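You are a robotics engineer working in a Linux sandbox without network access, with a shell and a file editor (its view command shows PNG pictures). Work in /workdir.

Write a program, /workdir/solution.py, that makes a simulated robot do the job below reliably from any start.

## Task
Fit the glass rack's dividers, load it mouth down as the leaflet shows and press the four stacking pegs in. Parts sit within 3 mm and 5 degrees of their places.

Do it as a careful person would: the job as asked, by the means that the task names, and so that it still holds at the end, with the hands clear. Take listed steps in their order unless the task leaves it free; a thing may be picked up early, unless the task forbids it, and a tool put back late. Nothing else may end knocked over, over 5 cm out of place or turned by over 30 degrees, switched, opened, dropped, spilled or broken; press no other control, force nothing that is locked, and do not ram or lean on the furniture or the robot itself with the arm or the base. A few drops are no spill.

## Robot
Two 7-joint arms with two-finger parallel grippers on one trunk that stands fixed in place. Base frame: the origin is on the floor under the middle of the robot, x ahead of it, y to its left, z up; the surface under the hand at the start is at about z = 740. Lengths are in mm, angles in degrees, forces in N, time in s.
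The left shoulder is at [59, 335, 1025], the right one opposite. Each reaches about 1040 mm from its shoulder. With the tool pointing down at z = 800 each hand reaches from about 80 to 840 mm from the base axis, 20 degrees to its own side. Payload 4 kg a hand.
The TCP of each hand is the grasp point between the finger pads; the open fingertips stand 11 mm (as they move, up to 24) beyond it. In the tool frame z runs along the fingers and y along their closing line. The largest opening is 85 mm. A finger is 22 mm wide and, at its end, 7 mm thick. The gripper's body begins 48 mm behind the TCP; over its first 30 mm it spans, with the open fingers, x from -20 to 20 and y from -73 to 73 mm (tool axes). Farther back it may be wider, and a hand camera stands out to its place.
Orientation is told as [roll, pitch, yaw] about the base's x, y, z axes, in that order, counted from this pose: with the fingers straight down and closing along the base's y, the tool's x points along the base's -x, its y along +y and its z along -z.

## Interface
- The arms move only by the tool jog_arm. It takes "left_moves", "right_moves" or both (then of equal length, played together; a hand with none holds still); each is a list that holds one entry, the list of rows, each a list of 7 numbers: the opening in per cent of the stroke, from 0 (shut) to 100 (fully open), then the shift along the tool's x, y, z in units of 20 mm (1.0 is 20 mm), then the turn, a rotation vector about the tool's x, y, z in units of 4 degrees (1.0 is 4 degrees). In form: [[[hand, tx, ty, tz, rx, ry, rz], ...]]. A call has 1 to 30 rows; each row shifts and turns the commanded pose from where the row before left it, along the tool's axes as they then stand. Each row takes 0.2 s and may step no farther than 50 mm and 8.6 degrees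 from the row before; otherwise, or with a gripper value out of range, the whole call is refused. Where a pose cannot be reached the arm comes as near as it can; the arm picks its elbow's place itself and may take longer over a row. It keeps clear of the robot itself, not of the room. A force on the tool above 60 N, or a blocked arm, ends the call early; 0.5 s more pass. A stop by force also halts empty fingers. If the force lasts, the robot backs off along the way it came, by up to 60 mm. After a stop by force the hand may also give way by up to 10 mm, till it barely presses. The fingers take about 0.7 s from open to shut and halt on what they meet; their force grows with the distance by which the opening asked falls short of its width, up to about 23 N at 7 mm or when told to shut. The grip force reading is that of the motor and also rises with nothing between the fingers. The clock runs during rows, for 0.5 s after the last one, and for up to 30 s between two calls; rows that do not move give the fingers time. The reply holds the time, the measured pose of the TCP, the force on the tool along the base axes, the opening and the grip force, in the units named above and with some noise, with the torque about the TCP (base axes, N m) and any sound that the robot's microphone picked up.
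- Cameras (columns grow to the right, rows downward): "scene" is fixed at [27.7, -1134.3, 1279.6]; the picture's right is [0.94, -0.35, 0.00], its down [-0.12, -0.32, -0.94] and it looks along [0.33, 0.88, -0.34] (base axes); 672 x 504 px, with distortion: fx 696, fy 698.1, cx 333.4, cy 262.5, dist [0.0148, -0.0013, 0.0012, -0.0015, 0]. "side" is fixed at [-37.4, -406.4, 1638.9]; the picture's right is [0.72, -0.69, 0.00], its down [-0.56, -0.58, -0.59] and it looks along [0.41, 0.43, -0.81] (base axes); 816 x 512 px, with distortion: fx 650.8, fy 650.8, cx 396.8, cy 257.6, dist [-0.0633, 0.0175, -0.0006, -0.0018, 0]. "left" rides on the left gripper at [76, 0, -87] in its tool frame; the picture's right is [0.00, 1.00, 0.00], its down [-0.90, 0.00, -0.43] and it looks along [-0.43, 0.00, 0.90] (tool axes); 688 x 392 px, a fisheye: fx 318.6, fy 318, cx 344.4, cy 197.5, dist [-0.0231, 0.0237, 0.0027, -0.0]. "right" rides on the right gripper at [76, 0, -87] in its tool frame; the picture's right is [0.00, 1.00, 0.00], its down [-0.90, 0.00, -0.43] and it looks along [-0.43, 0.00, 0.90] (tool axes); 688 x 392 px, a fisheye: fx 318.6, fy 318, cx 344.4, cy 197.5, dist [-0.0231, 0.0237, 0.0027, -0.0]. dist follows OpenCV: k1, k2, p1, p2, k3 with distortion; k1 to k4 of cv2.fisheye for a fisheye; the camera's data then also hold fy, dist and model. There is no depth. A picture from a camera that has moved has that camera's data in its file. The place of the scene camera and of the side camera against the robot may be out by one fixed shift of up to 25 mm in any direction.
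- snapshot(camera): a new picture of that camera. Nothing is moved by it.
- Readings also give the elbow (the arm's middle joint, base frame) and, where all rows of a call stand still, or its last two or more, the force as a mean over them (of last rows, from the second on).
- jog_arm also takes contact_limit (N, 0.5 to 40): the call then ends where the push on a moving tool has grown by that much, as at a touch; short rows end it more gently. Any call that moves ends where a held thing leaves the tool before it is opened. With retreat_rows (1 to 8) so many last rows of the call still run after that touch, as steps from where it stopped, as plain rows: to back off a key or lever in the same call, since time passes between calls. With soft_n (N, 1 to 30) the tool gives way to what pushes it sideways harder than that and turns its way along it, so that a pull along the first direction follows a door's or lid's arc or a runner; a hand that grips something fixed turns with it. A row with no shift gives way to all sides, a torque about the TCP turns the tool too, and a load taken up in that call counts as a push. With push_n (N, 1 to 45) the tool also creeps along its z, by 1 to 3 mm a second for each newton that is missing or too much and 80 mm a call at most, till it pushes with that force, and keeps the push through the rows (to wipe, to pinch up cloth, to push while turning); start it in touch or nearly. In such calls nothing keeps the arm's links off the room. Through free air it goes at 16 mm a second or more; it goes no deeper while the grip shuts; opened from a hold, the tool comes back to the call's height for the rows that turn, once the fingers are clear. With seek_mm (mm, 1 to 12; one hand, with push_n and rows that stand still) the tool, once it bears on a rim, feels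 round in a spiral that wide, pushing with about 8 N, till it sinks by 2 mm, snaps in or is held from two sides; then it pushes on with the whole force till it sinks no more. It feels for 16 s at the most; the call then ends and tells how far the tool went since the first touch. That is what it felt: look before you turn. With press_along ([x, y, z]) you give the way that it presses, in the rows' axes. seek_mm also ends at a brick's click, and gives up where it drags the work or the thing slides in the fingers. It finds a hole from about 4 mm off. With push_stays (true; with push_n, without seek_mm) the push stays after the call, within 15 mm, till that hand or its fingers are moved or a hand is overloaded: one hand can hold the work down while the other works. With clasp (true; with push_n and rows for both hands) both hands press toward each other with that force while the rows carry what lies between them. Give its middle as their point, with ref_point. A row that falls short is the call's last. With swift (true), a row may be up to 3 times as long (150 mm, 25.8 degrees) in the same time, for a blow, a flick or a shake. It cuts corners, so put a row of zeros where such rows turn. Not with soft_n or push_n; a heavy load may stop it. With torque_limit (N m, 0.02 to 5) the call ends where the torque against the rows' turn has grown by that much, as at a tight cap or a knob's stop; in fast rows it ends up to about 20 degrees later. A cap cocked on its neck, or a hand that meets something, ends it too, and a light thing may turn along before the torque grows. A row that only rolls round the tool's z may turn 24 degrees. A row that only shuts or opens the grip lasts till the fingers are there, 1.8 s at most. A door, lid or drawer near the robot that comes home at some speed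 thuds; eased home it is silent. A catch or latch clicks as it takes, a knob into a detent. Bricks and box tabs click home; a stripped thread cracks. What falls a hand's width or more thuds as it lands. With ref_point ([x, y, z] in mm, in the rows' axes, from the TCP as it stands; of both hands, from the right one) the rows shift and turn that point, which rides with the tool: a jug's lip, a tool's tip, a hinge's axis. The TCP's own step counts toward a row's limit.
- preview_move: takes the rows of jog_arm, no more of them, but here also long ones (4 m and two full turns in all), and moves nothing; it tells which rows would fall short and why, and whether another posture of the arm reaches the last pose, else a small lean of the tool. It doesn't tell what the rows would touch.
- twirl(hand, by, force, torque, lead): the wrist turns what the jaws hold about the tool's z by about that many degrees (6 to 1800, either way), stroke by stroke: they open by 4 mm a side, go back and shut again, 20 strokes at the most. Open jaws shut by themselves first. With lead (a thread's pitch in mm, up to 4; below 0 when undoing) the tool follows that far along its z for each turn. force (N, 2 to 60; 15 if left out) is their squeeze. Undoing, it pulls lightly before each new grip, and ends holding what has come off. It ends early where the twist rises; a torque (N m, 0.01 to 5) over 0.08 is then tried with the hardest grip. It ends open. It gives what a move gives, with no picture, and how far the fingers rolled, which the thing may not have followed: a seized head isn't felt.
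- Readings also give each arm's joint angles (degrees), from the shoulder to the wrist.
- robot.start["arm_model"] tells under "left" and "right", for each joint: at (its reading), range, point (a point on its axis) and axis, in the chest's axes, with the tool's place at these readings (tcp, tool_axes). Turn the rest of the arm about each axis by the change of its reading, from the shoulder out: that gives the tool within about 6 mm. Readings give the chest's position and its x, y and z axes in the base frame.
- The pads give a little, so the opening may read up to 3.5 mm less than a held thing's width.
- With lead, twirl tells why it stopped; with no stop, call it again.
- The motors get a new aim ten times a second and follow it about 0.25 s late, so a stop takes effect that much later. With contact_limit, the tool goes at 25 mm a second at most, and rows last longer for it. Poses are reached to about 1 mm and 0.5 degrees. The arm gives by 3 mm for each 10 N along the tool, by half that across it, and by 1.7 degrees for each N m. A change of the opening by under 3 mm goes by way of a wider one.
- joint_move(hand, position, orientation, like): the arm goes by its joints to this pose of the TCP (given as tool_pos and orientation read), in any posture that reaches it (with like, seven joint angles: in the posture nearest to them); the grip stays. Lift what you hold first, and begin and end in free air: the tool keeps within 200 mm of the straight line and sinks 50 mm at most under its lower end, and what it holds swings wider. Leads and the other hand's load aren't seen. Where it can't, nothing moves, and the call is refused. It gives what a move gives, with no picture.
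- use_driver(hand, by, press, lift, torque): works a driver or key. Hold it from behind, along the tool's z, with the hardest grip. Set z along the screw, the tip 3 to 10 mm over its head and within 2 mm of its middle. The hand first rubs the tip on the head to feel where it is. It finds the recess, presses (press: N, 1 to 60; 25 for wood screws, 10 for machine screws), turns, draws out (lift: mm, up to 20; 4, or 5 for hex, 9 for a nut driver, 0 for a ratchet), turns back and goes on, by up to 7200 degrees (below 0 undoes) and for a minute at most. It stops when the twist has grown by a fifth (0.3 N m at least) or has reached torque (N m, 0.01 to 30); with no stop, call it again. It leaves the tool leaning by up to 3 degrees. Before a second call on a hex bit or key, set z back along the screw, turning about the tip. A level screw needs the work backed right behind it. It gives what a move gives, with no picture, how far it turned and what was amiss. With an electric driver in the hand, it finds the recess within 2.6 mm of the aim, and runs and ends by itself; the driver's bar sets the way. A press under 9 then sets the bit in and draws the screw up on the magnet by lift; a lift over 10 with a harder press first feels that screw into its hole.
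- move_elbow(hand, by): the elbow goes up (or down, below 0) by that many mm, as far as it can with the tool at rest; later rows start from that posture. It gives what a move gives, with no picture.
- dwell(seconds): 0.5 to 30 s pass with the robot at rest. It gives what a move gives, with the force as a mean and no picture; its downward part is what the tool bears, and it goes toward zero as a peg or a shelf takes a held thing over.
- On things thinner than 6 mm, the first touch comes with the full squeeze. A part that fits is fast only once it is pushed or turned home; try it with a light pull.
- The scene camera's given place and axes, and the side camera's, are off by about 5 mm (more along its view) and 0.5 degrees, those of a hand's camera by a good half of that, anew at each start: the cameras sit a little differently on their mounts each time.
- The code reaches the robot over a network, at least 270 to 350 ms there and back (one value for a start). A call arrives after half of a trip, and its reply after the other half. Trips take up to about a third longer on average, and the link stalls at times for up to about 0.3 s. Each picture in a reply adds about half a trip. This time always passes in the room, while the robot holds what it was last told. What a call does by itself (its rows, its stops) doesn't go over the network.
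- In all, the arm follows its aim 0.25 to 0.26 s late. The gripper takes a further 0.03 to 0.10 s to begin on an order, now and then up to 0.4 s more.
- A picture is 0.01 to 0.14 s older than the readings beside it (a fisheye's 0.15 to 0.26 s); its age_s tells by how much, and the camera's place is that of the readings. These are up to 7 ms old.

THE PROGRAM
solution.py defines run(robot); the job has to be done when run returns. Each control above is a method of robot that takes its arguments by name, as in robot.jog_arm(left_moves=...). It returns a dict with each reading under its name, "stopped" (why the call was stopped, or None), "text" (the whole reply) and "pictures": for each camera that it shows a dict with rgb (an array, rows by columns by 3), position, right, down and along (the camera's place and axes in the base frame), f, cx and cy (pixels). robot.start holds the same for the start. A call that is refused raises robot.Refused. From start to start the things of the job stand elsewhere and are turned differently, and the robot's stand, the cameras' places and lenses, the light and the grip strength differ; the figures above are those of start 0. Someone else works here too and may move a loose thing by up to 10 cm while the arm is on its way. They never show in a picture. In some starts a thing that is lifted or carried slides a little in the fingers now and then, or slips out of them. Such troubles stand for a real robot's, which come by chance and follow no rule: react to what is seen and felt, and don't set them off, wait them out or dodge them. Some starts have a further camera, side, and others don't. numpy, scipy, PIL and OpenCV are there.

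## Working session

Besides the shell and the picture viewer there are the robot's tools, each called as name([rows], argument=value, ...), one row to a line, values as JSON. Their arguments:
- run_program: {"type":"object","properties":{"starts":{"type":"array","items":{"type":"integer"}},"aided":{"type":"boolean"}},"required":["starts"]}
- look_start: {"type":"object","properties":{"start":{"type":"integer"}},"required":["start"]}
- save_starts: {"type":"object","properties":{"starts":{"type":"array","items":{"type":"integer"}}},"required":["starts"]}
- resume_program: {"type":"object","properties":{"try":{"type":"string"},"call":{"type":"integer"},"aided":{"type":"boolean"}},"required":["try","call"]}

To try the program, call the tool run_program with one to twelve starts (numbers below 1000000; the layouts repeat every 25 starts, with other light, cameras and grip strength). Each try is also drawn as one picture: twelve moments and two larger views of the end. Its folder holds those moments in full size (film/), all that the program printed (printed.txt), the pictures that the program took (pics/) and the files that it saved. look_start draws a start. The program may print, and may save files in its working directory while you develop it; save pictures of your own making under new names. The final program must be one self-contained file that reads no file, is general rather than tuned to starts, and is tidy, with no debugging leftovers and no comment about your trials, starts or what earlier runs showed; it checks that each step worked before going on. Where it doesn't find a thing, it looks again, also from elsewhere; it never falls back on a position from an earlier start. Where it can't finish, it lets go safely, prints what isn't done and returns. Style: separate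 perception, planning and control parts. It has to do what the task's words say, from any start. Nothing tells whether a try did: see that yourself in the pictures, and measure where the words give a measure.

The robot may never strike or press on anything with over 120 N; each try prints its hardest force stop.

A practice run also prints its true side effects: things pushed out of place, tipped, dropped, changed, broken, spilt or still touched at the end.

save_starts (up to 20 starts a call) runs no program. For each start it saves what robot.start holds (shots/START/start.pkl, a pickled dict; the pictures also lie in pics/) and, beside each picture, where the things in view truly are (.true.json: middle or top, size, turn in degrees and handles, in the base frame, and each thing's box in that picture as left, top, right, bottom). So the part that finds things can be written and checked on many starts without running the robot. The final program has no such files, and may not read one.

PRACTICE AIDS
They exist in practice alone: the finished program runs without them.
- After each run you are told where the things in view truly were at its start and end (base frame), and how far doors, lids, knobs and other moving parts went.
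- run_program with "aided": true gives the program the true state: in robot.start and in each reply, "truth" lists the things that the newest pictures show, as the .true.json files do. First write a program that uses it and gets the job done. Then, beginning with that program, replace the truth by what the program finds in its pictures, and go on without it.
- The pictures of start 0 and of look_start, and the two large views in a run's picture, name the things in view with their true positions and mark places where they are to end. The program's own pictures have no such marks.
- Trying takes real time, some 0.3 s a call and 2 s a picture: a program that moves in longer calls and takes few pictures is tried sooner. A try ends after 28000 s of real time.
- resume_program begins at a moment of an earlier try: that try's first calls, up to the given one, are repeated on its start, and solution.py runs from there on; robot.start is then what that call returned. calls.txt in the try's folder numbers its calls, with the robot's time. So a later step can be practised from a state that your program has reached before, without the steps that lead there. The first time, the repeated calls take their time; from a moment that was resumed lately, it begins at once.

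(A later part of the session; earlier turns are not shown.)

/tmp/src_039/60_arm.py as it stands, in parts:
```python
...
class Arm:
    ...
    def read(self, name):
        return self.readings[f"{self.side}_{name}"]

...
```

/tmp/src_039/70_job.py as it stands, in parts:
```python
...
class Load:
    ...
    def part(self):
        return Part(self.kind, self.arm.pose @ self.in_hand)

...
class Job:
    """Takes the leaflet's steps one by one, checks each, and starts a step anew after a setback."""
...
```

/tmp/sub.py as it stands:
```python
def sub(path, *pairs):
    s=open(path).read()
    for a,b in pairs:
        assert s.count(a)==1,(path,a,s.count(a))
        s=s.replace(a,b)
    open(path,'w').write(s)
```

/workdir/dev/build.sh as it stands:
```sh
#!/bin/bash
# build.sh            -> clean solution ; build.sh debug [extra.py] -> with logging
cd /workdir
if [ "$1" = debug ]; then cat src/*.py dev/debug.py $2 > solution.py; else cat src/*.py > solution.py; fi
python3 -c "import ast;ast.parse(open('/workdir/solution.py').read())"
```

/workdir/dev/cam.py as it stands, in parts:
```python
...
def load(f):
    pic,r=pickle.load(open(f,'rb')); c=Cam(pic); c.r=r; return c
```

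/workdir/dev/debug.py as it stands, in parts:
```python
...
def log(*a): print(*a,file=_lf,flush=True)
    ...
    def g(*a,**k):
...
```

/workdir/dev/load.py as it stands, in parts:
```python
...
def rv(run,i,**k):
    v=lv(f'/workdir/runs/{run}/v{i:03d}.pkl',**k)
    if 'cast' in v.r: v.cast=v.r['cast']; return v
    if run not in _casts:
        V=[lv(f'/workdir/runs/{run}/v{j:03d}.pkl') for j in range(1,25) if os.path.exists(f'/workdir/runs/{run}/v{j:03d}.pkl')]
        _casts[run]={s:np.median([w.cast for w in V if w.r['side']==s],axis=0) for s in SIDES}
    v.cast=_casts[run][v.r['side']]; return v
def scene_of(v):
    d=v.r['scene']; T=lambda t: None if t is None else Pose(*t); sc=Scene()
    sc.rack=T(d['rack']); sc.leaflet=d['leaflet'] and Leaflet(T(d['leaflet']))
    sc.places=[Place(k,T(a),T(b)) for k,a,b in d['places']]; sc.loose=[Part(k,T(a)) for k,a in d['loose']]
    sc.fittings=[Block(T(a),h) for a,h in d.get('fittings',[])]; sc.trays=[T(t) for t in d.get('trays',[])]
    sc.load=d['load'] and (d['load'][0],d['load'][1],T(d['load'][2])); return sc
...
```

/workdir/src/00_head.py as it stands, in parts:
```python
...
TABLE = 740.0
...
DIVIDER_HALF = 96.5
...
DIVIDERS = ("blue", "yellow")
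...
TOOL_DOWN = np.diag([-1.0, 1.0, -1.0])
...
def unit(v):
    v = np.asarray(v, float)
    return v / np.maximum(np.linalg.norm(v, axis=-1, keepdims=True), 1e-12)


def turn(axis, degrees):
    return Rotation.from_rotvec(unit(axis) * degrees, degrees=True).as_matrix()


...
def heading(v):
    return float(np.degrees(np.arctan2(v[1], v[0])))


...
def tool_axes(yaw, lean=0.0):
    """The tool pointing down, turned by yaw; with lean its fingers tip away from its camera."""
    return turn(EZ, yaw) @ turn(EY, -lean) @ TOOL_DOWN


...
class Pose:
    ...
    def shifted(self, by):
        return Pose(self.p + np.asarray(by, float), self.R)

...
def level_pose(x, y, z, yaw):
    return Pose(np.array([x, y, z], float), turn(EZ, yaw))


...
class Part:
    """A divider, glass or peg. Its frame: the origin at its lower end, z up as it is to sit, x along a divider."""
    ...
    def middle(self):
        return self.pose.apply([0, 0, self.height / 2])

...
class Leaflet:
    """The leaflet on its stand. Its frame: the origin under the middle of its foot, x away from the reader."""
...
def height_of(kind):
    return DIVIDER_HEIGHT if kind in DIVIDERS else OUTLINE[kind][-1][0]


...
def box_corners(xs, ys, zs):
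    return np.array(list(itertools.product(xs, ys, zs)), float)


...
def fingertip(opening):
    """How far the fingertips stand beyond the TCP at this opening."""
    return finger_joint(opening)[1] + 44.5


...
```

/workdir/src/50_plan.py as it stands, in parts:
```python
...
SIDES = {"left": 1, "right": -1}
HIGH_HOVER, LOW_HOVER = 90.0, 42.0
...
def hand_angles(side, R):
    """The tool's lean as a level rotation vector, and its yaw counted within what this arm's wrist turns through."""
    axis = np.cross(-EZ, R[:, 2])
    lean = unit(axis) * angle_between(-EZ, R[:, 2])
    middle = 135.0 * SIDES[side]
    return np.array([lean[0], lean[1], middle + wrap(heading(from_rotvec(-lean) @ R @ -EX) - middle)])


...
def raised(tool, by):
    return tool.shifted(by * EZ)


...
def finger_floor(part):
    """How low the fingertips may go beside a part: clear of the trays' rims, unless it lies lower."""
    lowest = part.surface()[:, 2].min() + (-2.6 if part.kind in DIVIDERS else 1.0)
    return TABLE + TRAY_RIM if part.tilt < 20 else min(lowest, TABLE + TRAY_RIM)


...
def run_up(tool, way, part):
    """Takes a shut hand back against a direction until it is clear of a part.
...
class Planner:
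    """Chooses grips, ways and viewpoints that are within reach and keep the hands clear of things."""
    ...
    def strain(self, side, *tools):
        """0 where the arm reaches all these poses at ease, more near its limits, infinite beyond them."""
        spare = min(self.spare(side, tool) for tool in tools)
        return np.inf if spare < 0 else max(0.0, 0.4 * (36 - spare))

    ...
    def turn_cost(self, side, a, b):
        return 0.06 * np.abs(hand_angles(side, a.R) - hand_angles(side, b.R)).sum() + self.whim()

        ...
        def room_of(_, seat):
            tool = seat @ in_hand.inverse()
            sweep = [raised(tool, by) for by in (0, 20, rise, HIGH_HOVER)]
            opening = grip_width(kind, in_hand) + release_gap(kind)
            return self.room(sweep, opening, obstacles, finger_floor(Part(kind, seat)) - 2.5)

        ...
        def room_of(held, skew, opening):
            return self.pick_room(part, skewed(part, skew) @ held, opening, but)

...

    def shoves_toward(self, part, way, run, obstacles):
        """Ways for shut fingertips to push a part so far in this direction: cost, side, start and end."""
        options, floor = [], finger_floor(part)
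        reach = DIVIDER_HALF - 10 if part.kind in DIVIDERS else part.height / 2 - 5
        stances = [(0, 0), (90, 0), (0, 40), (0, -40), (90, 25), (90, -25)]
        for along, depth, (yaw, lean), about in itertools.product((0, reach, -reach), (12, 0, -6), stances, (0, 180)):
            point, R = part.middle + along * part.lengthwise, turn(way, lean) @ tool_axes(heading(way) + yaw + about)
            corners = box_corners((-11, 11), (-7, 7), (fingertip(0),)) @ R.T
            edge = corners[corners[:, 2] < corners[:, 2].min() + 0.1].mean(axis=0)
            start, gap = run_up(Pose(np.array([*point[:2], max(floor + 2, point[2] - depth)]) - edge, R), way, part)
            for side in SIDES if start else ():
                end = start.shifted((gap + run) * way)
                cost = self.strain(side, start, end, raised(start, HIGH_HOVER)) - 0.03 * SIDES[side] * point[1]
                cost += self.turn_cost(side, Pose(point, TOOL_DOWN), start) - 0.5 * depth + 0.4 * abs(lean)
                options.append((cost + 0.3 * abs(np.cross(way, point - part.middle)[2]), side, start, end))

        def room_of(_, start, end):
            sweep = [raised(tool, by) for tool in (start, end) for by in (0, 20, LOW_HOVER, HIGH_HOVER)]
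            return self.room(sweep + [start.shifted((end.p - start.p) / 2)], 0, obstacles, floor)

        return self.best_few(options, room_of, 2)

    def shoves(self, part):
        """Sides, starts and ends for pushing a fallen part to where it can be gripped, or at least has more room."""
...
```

```bash
cd /workdir; grep -l "SHOVES [1-9]" runs/*/log.txt | tr '\n' ' '; cat > /tmp/c5.py <<'E'
exec(open('/workdir/dev/load.py').read())
import re
start=pickle.load(open('/workdir/shots/0/start.pkl','rb'))
for f in sorted(glob.glob('/workdir/runs/0[23]*/log.txt')):
    run=f.split('/')[-2]; last=None; n=0
    for l in open(f):
        if m:=re.match(r'\s+look v(\d+)',l): last=int(m[1])
        if 'SHOVES' in l and n<1 and last:
            n+=1
            try: S=scene_of(rv(run,last+1)); S0=scene_of(rv(run,last))
            except Exception as e: print(run,'skip'); continue
            c=[p for p in S0.loose if p.tilt>20]
            ex=[x for x in open(f).read().split(l)[0].split('\n') if 'TUMBLED' in x][-1:]
            print(run,l.strip()[:130],[(p.kind,p.middle.round()) for p in c],flush=True)
            if not c and ex:
                m=re.match(r'!! TUMBLED (\w+) \[(.*?)\] ax\[(.*?)\] x\[(.*?)\]',ex[0]); k=m[1]; mid,z,x=(np.array(g.split(),float) for g in m.groups()[1:])
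                z=unit(z); x=unit(x-(x@z)*z); c=[Part(k,Pose(mid-z*height_of(k)/2,np.column_stack([x,np.cross(z,x),z])))]; S0.loose+=c; print('    from log',k,mid)
            for p in c[:1]:
                t=time.time(); r=Planner(S0,start).shoves(p)
                print('    new',len(r),r and (r[0][0],r[0][1].p.round(1),r[0][2].p.round(1),hand_angles(r[0][0],r[0][1].R).round()),'%.0fs'%(time.time()-t),flush=True)
E
timeout 500 python3 /tmp/c5.py; python3 dev/resume.py 039_start310 113 1 peg
```

```text
runs/016_start110/log.txt runs/019_start38/log.txt runs/021_start1/log.txt runs/021_start14/log.txt runs/022_start1/log.txt runs/024_start12/log.txt runs/024_start13/log.txt runs/024_start16/log.txt runs/024_start17/log.txt runs/024_start2/log.txt runs/024_start3/log.txt runs/024_start62/log.txt runs/024_start63/log.txt runs/039_start310/log.txt runs/039_start316/log.txt 021_start1 !! SHOVES 4 ('left', array([654.6, 168.6, 782.4]), array([655.5, 224.6, 782.4])) (5.7s) [('blue', array([656., 283., 758.]))]
    new 4 ('left', array([654.7, 174.8, 788.2]), array([655.6, 230.8, 788.2]), array([ 0., -0., -1.])) 8s
021_start14 !! SHOVES 4 ('left', array([620.5, 350.6, 781.4]), array([618.2, 318.7, 781.4])) (12.3s) []
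    from log blue [611.8 233.5 769.6]
    new 4 ('left', array([620.1, 351.2, 780.8]), array([617.8, 317.8, 780.8]), array([ 0., -0., -4.])) 22s
022_start1 !! SHOVES 4 ('left', array([655. , 167.9, 782.5]), array([655.6, 223.9, 782.5])) (4.5s) [('blue', array([656., 283., 758.]))]
    new 4 ('left', array([654.6, 174.8, 788.6]), array([655.4, 230.8, 788.6]), array([ 0., -0., -1.])) 8s
024_start12 !! SHOVES 4 ('left', array([545. , 407.4, 769.6]), array([544.9, 375.4, 769.6])) (4.0s) [('blue', array([545., 290., 758.]))]
    new 4 ('left', array([545. , 404.9, 769.6]), array([544.9, 371.4, 769.6]), array([ 0., -0., -0.])) 10s
024_start13 !! SHOVES 4 ('left', array([559.6, 522.5, 781.9]), array([558.9, 484.5, 781.9])) (3.2s) [('peg', array([333.,  47., 750.])), ('blue', array([557., 408., 758.]))]
    new 4 ('left', array([307.9,  61.8, 767.1]), array([333. ,  10.1, 767.1]), array([ 0., -0., 26.])) 7s
024_start16 !! SHOVES 4 ('left', array([444.6, 373.4, 783.9]), array([444.1, 321.4, 783.9])) (4.1s) [('blue', array([444., 259., 758.]))]
    new 4 ('left', array([444.6, 372.4, 783.9]), array([444.1, 315.9, 783.9]), array([ 0., -0., -1.])) 9s
024_start17 !! SHOVES 4 ('left', array([436.1, 167.4, 783.2]), array([435.3, 209.4, 783.2])) (3.6s) [('blue', array([434., 282., 759.]))]
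    new 4 ('left', array([436.1, 168.4, 783.2]), array([435.1, 216.4, 783.2]), array([ 0., -0.,  1.])) 9s
024_start2 !! SHOVES 4 ('left', array([552.6, 457.4, 781.5]), array([552.3, 417.4, 781.5])) (3.3s) [('peg', array([438., 464., 754.])), ('blue', array([552., 343., 758.]))]
    new 4 ('left', array([437.2, 483. , 784.1]), array([439. , 427.1, 784.1]), array([ 0., -0.,  2.])) 18s
024_start3 !! SHOVES 4 ('left', array([513. , 463.6, 770.1]), array([511.9, 435.7, 770.1])) (4.2s) [('blue', array([509., 346., 758.]))]
    new 4 ('left', array([512.9, 461.1, 770.1]), array([511.8, 433.2, 770.1]), array([ 0., -0., -2.])) 10s
024_start62 !! SHOVES 4 ('left', array([546.5, 404.3, 769.9]), array([546.5, 370.3, 769.9])) (4.0s) [('blue', array([546., 289., 758.]))]
    new 4 ('left', array([546.5, 404.3, 769.2]), array([546.5, 368.8, 769.2]), array([ 0., -0.,  0.])) 9s
024_start63 !! SHOVES 4 ('left', array([561.2, 539.1, 782.2]), array([559.9, 485.1, 782.2])) (3.2s) [('blue', array([558., 425., 758.]))]
    new 4 ('left', array([561. , 533.6, 788.2]), array([559.7, 479.6, 788.2]), array([ 0., -0., -1.])) 8s
033_start43 !! SHOVES 0 [] (1.6s) [('peg', array([711., 463., 751.]))]
    new 4 ('left', array([685.3, 451.4, 766.9]), array([736.4, 474.1, 766.9]), array([ 0., -0., 24.])) 6s
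039_start310 !! SHOVES 4 ('left', array([711. , 252.7, 767.2]), array([711. , 234.7, 767.2])) (10.5s) [('peg', array([711., 228., 749.]))]
    new 4 ('left', array([675.3, 224. , 778.5]), array([729.8, 246.6, 778.5]), array([-37., -15.,  23.])) 17s
039_start316 !! SHOVES 4 ('left', array([429.6, 117. , 791.6]), array([430.2, 169. , 791.6])) (3.8s) [('blue', array([431., 232., 767.]))]
    new 4 ('left', array([429.6, 118. , 797.6]), array([430.3, 176. , 797.6]), array([ 0., -0., -1.])) 8s
resume at call 460 loose [('peg', array([684., 228., 749.]))]
```

```bash
cd /workdir; cat > /tmp/e4.py <<'E'
exec(open('/tmp/sub.py').read())
s=open('/workdir/src/50_plan.py').read()
i=s.index('    def shoves_toward('); j=s.index('        def room_of(_, start, end):')
s=s[:i]+'''    def shoves_toward(self, part, way, run, obstacles):
        """Ways for shut fingertips to push a part so far in this direction: cost, side, start and end.

        The hand may lean aside to clear a wall, and may pass over a peg's pin to push on its shoulder.
        """
        options, floor = [], finger_floor(part)
        reach = DIVIDER_HALF - 10 if part.kind in DIVIDERS else part.height / 2 - 5
        depths = [(0, 12), (6, 0)] + [(25, -6)] * (part.kind == "peg")
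        stances = [(yaw, lean) for yaw, most in ((0, 40), (90, 25), (180, 40), (270, 25)) for lean in (0, most, -most)]
        for along, (extra, depth), (yaw, lean) in itertools.product((0, reach, -reach), depths, stances):
            point, R = part.middle + along * part.lengthwise, turn(way, lean) @ tool_axes(heading(way) + yaw)
            corners = box_corners((-11, 11), (-7, 7), (fingertip(0),)) @ R.T
            edge = corners[corners[:, 2] < corners[:, 2].min() + 0.1].mean(axis=0)
            start, gap = run_up(Pose(np.array([*point[:2], max(floor + 2, point[2] - depth)]) - edge, R), way, part)
            for side in SIDES if start else ():
                end = start.shifted((gap + run) * way)
                cost = self.strain(side, start, end, raised(start, HIGH_HOVER)) - 0.03 * SIDES[side] * point[1]
                cost += self.turn_cost(side, Pose(point, TOOL_DOWN), start) + extra + 0.6 * abs(lean)
                options.append((cost + 0.3 * abs(np.cross(way, point - part.middle)[2]), side, start, end))

'''+s[j:]
open('/workdir/src/50_plan.py','w').write(s)
E
python3 /tmp/e4.py; awk 'length>120' src/*.py; python3 dev/resume.py 039_start310 113 1 peg; cat >> /tmp/res.py <<'E'
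_sv=Job.survey
def _sv2(self):
    _sv(self); self.scene.leaflet=Leaflet(level_pose(671.5,-4.0,TABLE,-0.5)); return True
Job.survey=_sv2
E
dev/build.sh debug /tmp/res.py
```

```text
resume at call 460 loose [('peg', array([684., 228., 749.]))]
```

resume_program(try="039_start310", call=461)

```text
start 310: the program ran to its end; ended at 1116 s after 120 calls; force stops 0; side effects: none; picture: runs/040_start310/film.png
truly, at the start (base frame, mm): 
truly, at the end (base frame, mm): glass rack middle [505.0, -9.0, 770.0], turned -98.0 degrees; blue divider middle [473.0, -4.0, 773.0], turned -98.0 degrees; yellow divider middle [510.0, 23.0, 773.0], turned -8.0 degrees; blue divider middle [538.0, -14.0, 773.0], turned -98.0 degrees; yellow divider middle [501.0, -42.0, 773.0], turned -8.0 degrees; brass measure middle [448.0, 66.0, 784.0], turned 96.0 degrees; brass measure middle [430.0, -66.0, 784.0], turned 96.0 degrees; brass measure middle [439.0, 0.0, 784.0], turned 96.0 degrees; green beaker middle [505.0, -9.0, 787.0], turned 96.0 degrees; green beaker middle [514.0, 56.0, 787.0], turned 97.0 degrees; green beaker middle [496.0, -75.0, 787.0], turned 96.0 degrees; tasting glass middle [579.0, 47.0, 790.0], turned 36.0 degrees; tasting glass middle [570.0, -18.0, 790.0], turned 96.0 degrees; tasting glass middle [561.0, -84.0, 790.0], turned 96.0 degrees; stacking peg middle [627.0, 83.0, 815.0], turned -161.0 degrees; stacking peg middle [383.0, -100.0, 815.0], turned 160.0 degrees
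```

```bash
cd /workdir; ls runs | tail -3; cat runs/040_start310/printed.txt; grep -vE "recheck|rack \[" runs/040_start310/log.txt | cut -c1-200 | head -150
```

```text
039_start320
039_start321
040_start310
!! SHOVES 4 ('left', array([666.6, 229.7, 778.5]), array([729.4, 255.7, 778.5])) (20.1s)
     #2 r t855.5 n14 [ 444.8 -453.4 1030.2] e [-0.2 -0.4  0.2] [ 0. -0. -0.] F [ 0.4 -0.1  0.1] w 85.1    
     #5 l t859.1 n10 [666.2 230.3 869.6] e [-0.4  0.6  1.1] [-37. -15.  23.] F [-0.7  0.2  0.5] w 0.1    
     #6 l t860.8 n4 [666.2 229.5 820.8] e [-0.4 -0.2  0.3] [-37. -15.  23.] F [ 0.3 -0.7 -0.5] w 0.1    
     #7 l t863.6 n10 [666.2 229.1 778.7] e [-0.7 -0.7  0.4] [-37. -15.  23.] F [-0.4  0.1 -0.1] w 0.1  {'contact_limit': 4.0}  
     #8 l t866.3 n15 [699.1 242.8 778.9] e [-30.7 -13.4   0.7] [-37. -15.  23.] F [-0.1 -0.3  0.8] w 0.1  {'contact_limit': 5.0} stopped in row 9 (left hand): the force on the tool changed by as much 
     #9 l t868.7 n8 [729.3 255.4 778.2] e [-0.1 -0.3 -0.3] [-37. -15.  22.] F [0.1 0.6 0.2] w 0.1  {'contact_limit': 5.0}  
     #10 l t871.3 n9 [728.4 256.  867.6] e [-0.9  0.6 -0.6] [-37. -16.  22.] F [0.3 0.6 0. ] w 0.1    
!! SETBACK in choose_fetch : no stacking peg was found where a hand can take it
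     #11 l t872.8 n2 [728.4 256.  867.5] e [-0.5  0.4 -0.5] [-37. -15.  22.] F [ 0.6  0.4 -0.3] w 10.1    
     #12 l t874.2 n3 [728.4 255.9 900.5] e [ 0.  -0.1  0.5] [-37. -16.  22.] F [-0.1 -0.3  0.3] w 10.1    
     #14 l t879.5 n20 [682.1 276.2 956.7] e [-0.7 -0.5  0.5] [-13.  -8. 120.] F [ 0.2 -0.6 -0.1] w 85.1    
     look v001 left [682.1 276.2 956.7] call 15
  stray peg [717.9 227.9 770. ] (0.0s)
     #17 l t883.3 n10 [717.9 282.5 916.3] e [ 0.  -0.7  0.1] [-15.   0.  90.] F [-0.1 -0.1 -0.4] w 85.1    
     look v002 left [717.9 282.5 916.3] call 18
     #20 l t887.9 n14 [685.8 171.8 912.9] e [ 0.1 -0.4  0.4] [ 26. -15.  60.] F [0.1 1.1 0.4] w 85.1    
     look v003 left [685.8 171.8 912.9] call 21
     #23 l t893.9 n21 [662.4 260.  912.7] e [ 0.2 -0.1  0.2] [-15. -26. -30.] F [-1.3  0.1 -0.3] w 85.1    
     look v004 left [662.4 260.  912.7] call 24
!! TUMBLED peg [715.2 227.6 750. ] ax[100.   2.  -0.] x[ -2.  79. -61.] fit 0.93 (1.4s)
!! EXAMINED [715.3 227.6 749.7] t90 f0.91 (1.5s)
!! SHOVES 4 ('left', array([670.9, 228.6, 778.8]), array([733.1, 256. , 778.8])) (22.0s)
     #27 l t929.0 n15 [671.1 228.1 868.5] e [ 0.2 -0.5 -0.3] [-36. -16.  24.] F [-0.7  0.5  0. ] w 0.0    
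     #28 l t930.7 n4 [670.6 228.6 820.5] e [-0.3 -0.  -0.3] [-37. -16.  24.] F [0.5 0.4 1. ] w 0.0    
     #29 l t933.5 n10 [670.8 228.6 778.1] e [-0.2 -0.  -0.8] [-37. -16.  24.] F [-0.3 -0.8 -0.1] w 0.0  {'contact_limit': 4.0}  
     #30 l t936.1 n15 [701.5 241.7 779. ] e [-31.7 -14.3  -0.2] [-36. -16.  24.] F [-0.6  1.  -0.1] w 0.0  {'contact_limit': 5.0} stopped in row 9 (left hand): the force on the tool changed by as much
     #31 l t938.5 n8 [733.7 256.2 778. ] e [ 0.6  0.2 -0.8] [-37. -16.  24.] F [ 0.  -0.6  0. ] w 0.0  {'contact_limit': 5.0}  
     #32 l t941.1 n9 [734.1 257.  867.6] e [ 0.4  0.8 -0.4] [-37. -16.  24.] F [-0.3 -0.1 -0.4] w 0.0    
!! SETBACK in choose_fetch : no stacking peg was found where a hand can take it
     #33 l t942.6 n2 [734.1 257.  867.5] e [ 0.2  0.5 -0.3] [-37. -16.  24.] F [-0.5 -1.  -0.2] w 10.0    
     #34 l t944.0 n3 [734.  256.7 900.4] e [-0.1 -0.3  0.4] [-37. -16.  24.] F [ 0.8 -0.6 -0.2] w 10.0    
     #36 l t948.1 n14 [ 443.6  448.6 1029.1] e [-1.4  1.5 -0.9] [-0.  0.  0.] F [-0.2  0.1 -1.1] w 10.0    
!! untwist left -> [ 445.2  447.5 1030.1] [-64.  33. -77.  91.  32.  82. 164.] (0.0s)
!! untwist right -> [ 445.1 -453.4 1029.9] [-66.  46. -95.  92.  46.  92. 151.] (0.0s)
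     #40 l t955.0 n18 [714.8 283.5 955.9] e [-0.5 -0.6 -0.3] [-15.  -0.  90.] F [ 0.  -0.2 -0.1] w 85.4    
     look v005 left [714.8 283.5 955.9] call 41
  stray peg [724.2 227.7 770. ] (0.0s)
     #43 l t958.9 n10 [696.2 275.5 916.7] e [-0.4 -0.   0.5] [-13.  -8. 120.] F [-1.  -0.6  0. ] w 85.4    
     look v006 left [696.2 275.5 916.7] call 44
     #46 l t964.8 n20 [669.6 195.7 912.7] e [1.1 0.2 0.2] [ 15. -26.  30.] F [-0.7  0.4  0.5] w 85.4    
     look v007 left [669.6 195.7 912.7] call 47
     #49 l t969.8 n16 [668.4 259.5 913.2] e [-0.1 -0.3  0.7] [-15. -26. -30.] F [ 0.3  0.1 -0.1] w 85.4    
     look v008 left [668.4 259.5 913.2] call 50
!! TUMBLED peg [721.  227.4 749.8] ax[100.   2.   0.] x[-1. 66. 75.] fit 0.90 (1.6s)
!! EXAMINED [721.1 227.4 749.7] t90 f0.90 (2.1s)
!! no route right [ 445.1 -453.4 1029.9] [ 0.1 -0.1  0. ] -> [575.  288.5 874. ] [ 48.2  -3.  -31.9] (0.0s)
     #52 l t982.9 n13 [ 444.4  446.1 1030. ] e [-0.6 -1.   0. ] [0. 0. 0.] F [0.1 0.2 0.4] w 85.4    
     #54 r t988.8 n23 [575.  287.7 873.3] e [-0.  -0.7 -0.8] [ 48.  -3. -32.] F [ 0.3  0.2 -0.2] w 85.1    
!! no route left [721.1 229.9 765.4] [-30.   -0.6 271.2] -> [618.  492.5 789.6] [ 30.  -0. 270.] (0.4s)
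!! no route left [721.  233.2 763.5] [-15.   -0.3 271.2] -> [616.3 504.  794.4] [  7.5 -13.  210. ] (0.4s)
!! no route left [721.1 229.3 764.6] [-15.   -0.3 271.2] -> [618.  499.1 793.4] [ 15.  -0. 270.] (0.4s)
!! no route left [721.1 229.3 764.6] [-15.   -0.3 271.2] -> [610.  500.3 791.4] [ 15. -26. 210.] (0.4s)
!! no route left [721.  233.2 763.5] [-15.   -0.3 271.2] -> [618.  499.2 793.4] [ 30.  -0. 270.] (0.4s)
!! no route left [721.1 229.9 765.4] [-30.   -0.6 271.2] -> [613.1 502.1 794.4] [ -0.   0. 210.] (0.4s)
     #56 r t994.7 n9 [554.1 304.  893.5] e [-0.7  0.3 -0.7] [ 40. -14. -20.] F [ 0.3 -0.2 -0.9] w 85.1    
RELAY PLAN left peg at [721.1 227.4 749.7] tilt 90 cost 145.1 skew 0 open 61 tool [721.  233.9 764.2] [-45.   -0.9  91.2] end [618.  507.4 765.3] [-30.  -0.  90.] (12.8s)
     #59 l t1002.2 n27 [719.3 297.8 827.6] e [-0.4  0.3 -0.2] [-45.  -1.  91.] F [-0.5 -0.4  0.3] w 61.1    
     look v009 left [719.3 297.8 827.6] call 60
     #61 l t1004.3 n3 [719.6 263.4 793.7] e [-0.9  0.1 -0. ] [-45.  -1.  92.] F [-0.3 -0.4  0.5] w 61.1    
     look v010 left [719.6 263.4 793.7] call 62
     #63 l t1006.1 n2 [720.6 263.6 793.9] e [-0.5  0.   0. ] [-45.  -1.  92.] F [-0.4  0.4 -0.1] w 61.1    
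     #64 l t1009.0 n10 [722.3 233.8 763.8] e [ 0.8 -0.1 -0.3] [-45.  -1.  91.] F [-0.5 -0.4  0.4] w 61.1  {'contact_limit': 4.0}  
     #65 l t1010.2 n2 [721.2 234.2 764.4] e [0.5 0.2 0. ] [-45.  -1.  91.] F [1.  0.1 0. ] w 61.1    
     #66 l t1012.1 n2 [721.4 234.1 764.1] e [ 0.5 -0.  -0.3] [-45.  -1.  91.] F [-0.1 -0.7  0.7] w 54.9    
HELD peg w 54.9 in hand [-5.3 27.5 15. ] ax[  -1 -100    0] yaw-0.3 (13.4s)
     #68 r t1018.3 n23 [ 443.5 -452.  1029.8] e [-1.5  1.  -0.2] [ 0. -0.  0.] F [ 0.6 -0.1 -0.3] w 85.1    
     #71 l t1024.3 n19 [617.8 511.2 803.8] e [-0.2 -0.4 -0.2] [-45.  -0.  90.] F [0.4 0.4 0.1] w 54.9    
     look v011 left [617.8 511.2 803.8] call 72
     look v012 right [ 443.5 -452.  1029.7] call 73
  INHAND peg [-7.1 27.5 16.2] ax[  -1 -100    0] yaw-0.3 fit 0.79 (0.1s)
     #74 l t1027.2 n4 [617.7 511.  781.2] e [-0.3 -0.2  0.1] [-45.  -0.  90.] F [ 0.5 -0.5 -0.2] w 54.9    
     #75 l t1029.2 n6 [617.7 512.  764. ] e [-0.5  0.7  3. ] [-45.   0.  90.] F [ 0.6 -1.   0.5] w 54.9  {'contact_limit': 2.5} stopped in row 6 (left hand): the force on the tool changed by as much a
     #76 l t1030.7 n2 [617.7 512.  764. ] e [0. 0. 0.] [-45.   0.  90.] F [0.1 0.5 0.1] w 66.1    
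     #77 l t1033.3 n9 [617.3 512.3 853.7] e [-0.4  0.3 -0.3] [-45.   0.  90.] F [-0.3  0.5 -0.7] w 66.1    
     #79 l t1039.0 n22 [ 444.8  447.  1030.2] e [-0.2 -0.1  0.2] [-0. -0. -0.] F [ 0.1 -0.3  0. ] w 66.1    
!! untwist left -> [ 444.8  447.  1030.2] [-66.  35. -81.  92.  35.  83. 162.] (0.0s)
!! untwist right -> [ 445.1 -452.7 1029.7] [-66.  43. -90.  92.  43.  89. 155.] (0.0s)
     #83 r t1046.6 n14 [ 498.2 -318.7  958.3] e [-0.3 -0.4 -0.2] [ 36. -21. -30.] F [-0.6 -0.1 -0.2] w 85.1    
!! no route left [631.2 501.4 768.4] [  3.9  14.5 165. ] -> [ 578.1 -138.1  857.4] [ 27.9 -69.6 201.8] (0.0s)
     #85 r t1049.8 n9 [ 515.3 -337.2  939.5] e [-0.4 -0.4  1.1] [ 47. -11. -42.] F [-0.1  0.4 -0.6] w 85.1    
PLAN left peg at [618.  504.9 749.5] tilt 90 cost 72.1 skew -15 open 39 tool [631.2 501.4 768.4] [  3.9  14.5 165. ] end [ 578.1 -138.1  827.4] [ 27.9 -69.6 201.8] (2.9s)
     #88 l t1057.9 n27 [653.3 495.4 854.1] e [-0.4  0.  -1.2] [  4.  15. 165.] F [0.3 0.1 0.3] w 38.7    
     look v013 left [653.3 495.4 854.1] call 89
     #90 l t1060.0 n3 [640.2 499.9 808.1] e [-0.2  0.4 -0.9] [  4.  15. 165.] F [-0.9  1.  -0.6] w 38.7    
     look v014 left [640.2 499.9 808.1] call 91
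     #92 l t1063.4 n10 [629.6 502.1 767.9] e [-0.3  0.1 -1. ] [  4.  15. 165.] F [-0.2  0.6  0. ] w 38.7  {'contact_limit': 4.0}  
     #93 l t1065.3 n2 [629.7 502.  768.3] e [-0.1 -0.1 -0.2] [  4.  14. 165.] F [-0.2  0.1  0. ] w 18.9    
HELD peg w 18.9 in hand [-34.9   0.1  28.7] ax[ 97   0 -26] yaw-179.2 (3.2s)
     #96 l t1075.5 n30 [ 577.6 -138.3  879.9] e [-0.6 -0.2 -0.8] [ 28. -70. 202.] F [0.  0.7 0.2] w 18.9    
     #97 l t1077.1 n4 [ 577.7 -138.   856.7] e [-0.5  0.1 -0.7] [ 28. -70. 201.] F [0.1 0.2 0.4] w 18.9    
     look v015 left [ 577.7 -138.   856.7] call 98
     look v016 right [ 515.2 -337.2  939.4] call 99
  INHAND peg [-34.1   0.   28.6] ax[ 96   0 -26] yaw-179.3 fit 0.53 (0.3s)
     #100 l t1079.8 n2 [ 577.4 -138.1  843.9] e [-0.7  0.1 -0.9] [ 29. -69. 202.] F [-0.1  0.2  0.1] w 18.9    
     #101 l t1081.0 n2 [ 578.7 -138.7  845. ] e [ 0.2 -0.4 -0.3] [ 28. -69. 202.] F [-0.6  0.8  0.8] w 18.9    
     #102 l t1082.2 n2 [ 577.6 -137.9  845. ] e [-0.4  0.1  0.1] [ 29. -69. 202.] F [-0.3  0.7 -0.4] w 18.9    
     #103 l t1083.5 n2 [ 578.2 -138.4  844.7] e [-0.2 -0.1 -0. ] [ 28. -69. 202.] F [0.5 0.  0.6] w 18.9    
     #104 l t1084.9 n3 [ 579.  -138.5  836. ] e [ 0.8 -0.3  1.2] [ 29. -69. 202.] F [ 2.7 -0.6  2.9] w 18.9  {'contact_limit': 4.0}  
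     #105 l t1087.0 n6 [ 578.5 -138.6  826.7] e [ 0.3 -0.4 14.2] [ 29. -70. 203.] F [0.6 0.6 3.7] w 18.9  {'contact_limit': 17.1} stopped in row 6 (left hand): the force on the tool changed by as much
     #106 l t1088.2 n2 [ 578.6 -138.5  826.8] e [0.1 0.1 0.1] [ 29. -70. 203.] F [0.5 0.4 1.2] w 18.9    
     #107 l t1089.7 n2 [ 578.6 -138.5  826.7] e [ 0.1  0.1 -0. ] [ 29. -70. 203.] F [-0.3  0.4  0.1] w 29.6    
     #108 l t1092.3 n9 [ 578.8 -138.7  916.5] e [ 0.2 -0.2 -0.2] [ 29. -70. 203.] F [-0.2  1.  -0.3] w 29.6    
     look v017 left [ 578.8 -138.7  916.5] call 109
     look v018 right [ 515.2 -337.2  939.5] call 110
MEASURE peg [ 108. -108.] err [0.4 0.  0.4] fit 0.92 d [0.4 0.2 0. ] (0.1s)
     #112 l t1097.9 n15 [497.6  47.  983.7] e [ 1.1  0.2 -1.1] [  0.  -0. 210.] F [-0.4  0.3  0.3] w 85.4    
     look v019 left [497.6  47.  983.7] call 113
     #115 l t1105.7 n30 [ 446.1  447.2 1028.5] e [ 1.1  0.2 -1.5] [-0.  0.  0.] F [ 0.7 -1.   0.5] w 85.4    
     #117 r t1109.5 n13 [510.3 -74.4 986.2] e [-0.5 -1.1  1.4] [  0.  -0. -30.] F [ 0.5 -0.1  0.4] w 85.1    
     look v020 right [510.3 -74.4 986.2] call 118
MEASURE blue [33.  0.] err [1.8 2.2 0.2] fit 0.67 d [0.1 1.8 2.2] (0.1s)
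MEASURE blue [-33.   0.] err [1.7 2.5 0.2] fit 0.62 d [0.7 1.5 2.5] (0.1s)
MEASURE yellow [ 0. 33.] err [0.9 1.4 0.3] fit 0.85 d [ 0.7 -0.5  1.4] (0.1s)
MEASURE yellow [  0. -33.] err [0.9 1.  0.5] fit 0.95 d [ 0.7 -0.5  1. ] (0.1s)
MEASURE clear [66. 66.] err [1.2 0.6 0.4] fit 0.61 d [-1.  -0.6  0.6] (0.2s)
MEASURE clear [66.  0.] err [0.3 1.1 0.5] fit 0.68 d [0.  0.3 1.1] (0.1s)
MEASURE clear [ 66. -66.] err [0.2 1.1 0.6] fit 0.63 d [-0.  -0.2  1.1] (0.1s)
MEASURE green [ 0. 66.] err [0.2 0.1 0.3] fit 0.59 d [ 0.1 -0.2  0.1] (0.1s)
MEASURE green [0. 0.] err [0.8 0.3 0.2] fit 0.67 d [ 0.2 -0.8  0.3] (0.1s)
MEASURE green [  0. -66.] err [0.9 0.3 0.3] fit 0.72 d [ 0.7 -0.5  0.3] (0.1s)
MEASURE brass [-66.  66.] err [1.6 1.3 0.5] fit 0.77 d [-1.6 -0.2  1.3] (0.0s)
MEASURE brass [-66.   0.] err [0.6 0.5 0.6] fit 0.49 d [ 0.6 -0.1  0.5] (0.0s)
MEASURE brass [-66. -66.] err [1.6 1.6 0.3] fit 0.56 d [-0.8 -1.4  1.6] (0.0s)
MEASURE peg [108. 108.] err [0.3 1.7 0.2] fit 0.80 d [ 0.3 -0.1  1.7] (0.1s)
MEASURE peg [ 108. -108.] err [0.7 1.  0.7] fit 1.00 d [ 0.1 -0.7  1. ] (0.0s)
MEASURE peg [-108.  108.] err [0.2 1.8 0.4] fit 1.00 d [ 0.1 -0.1  1.8] (0.0s)
MEASURE peg [-108. -108.] err [0.5 2.2 1.5] fit 0.89 d [0.3 0.3 2.2] (0.0s)
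     #120 r t1115.5 n14 [ 444.2 -453.4 1030.6] e [-0.8 -0.3  0.6] [ 0. -0.  0.] F [-0.1  0.2 -0.5] w 85.1    
END 17
```

```bash
cd /workdir; dev/build.sh; cp -r src /tmp/src_041; python3 dev/unused.py; awk 'length>120' solution.py; grep -nE "pickle|open\(|truth|log\(" solution.py; wc -l solution.py
```

```text
undefined set()
547:        plans.append((view, view.sample(np.log(cv2.GaussianBlur(view.grey, (0, 0), 0.8) + 12), pixels),
630:    smooth = np.log(cv2.GaussianBlur(view.grey, (0, 0), 1.3) + 12)
684:    greys = [np.log(view.grey + 12) for view in views]
1113:        shade = view.sample(np.log(cv2.GaussianBlur(view.grey, (0, 0), 2.5) + 12), pixels)
2694 solution.py
```

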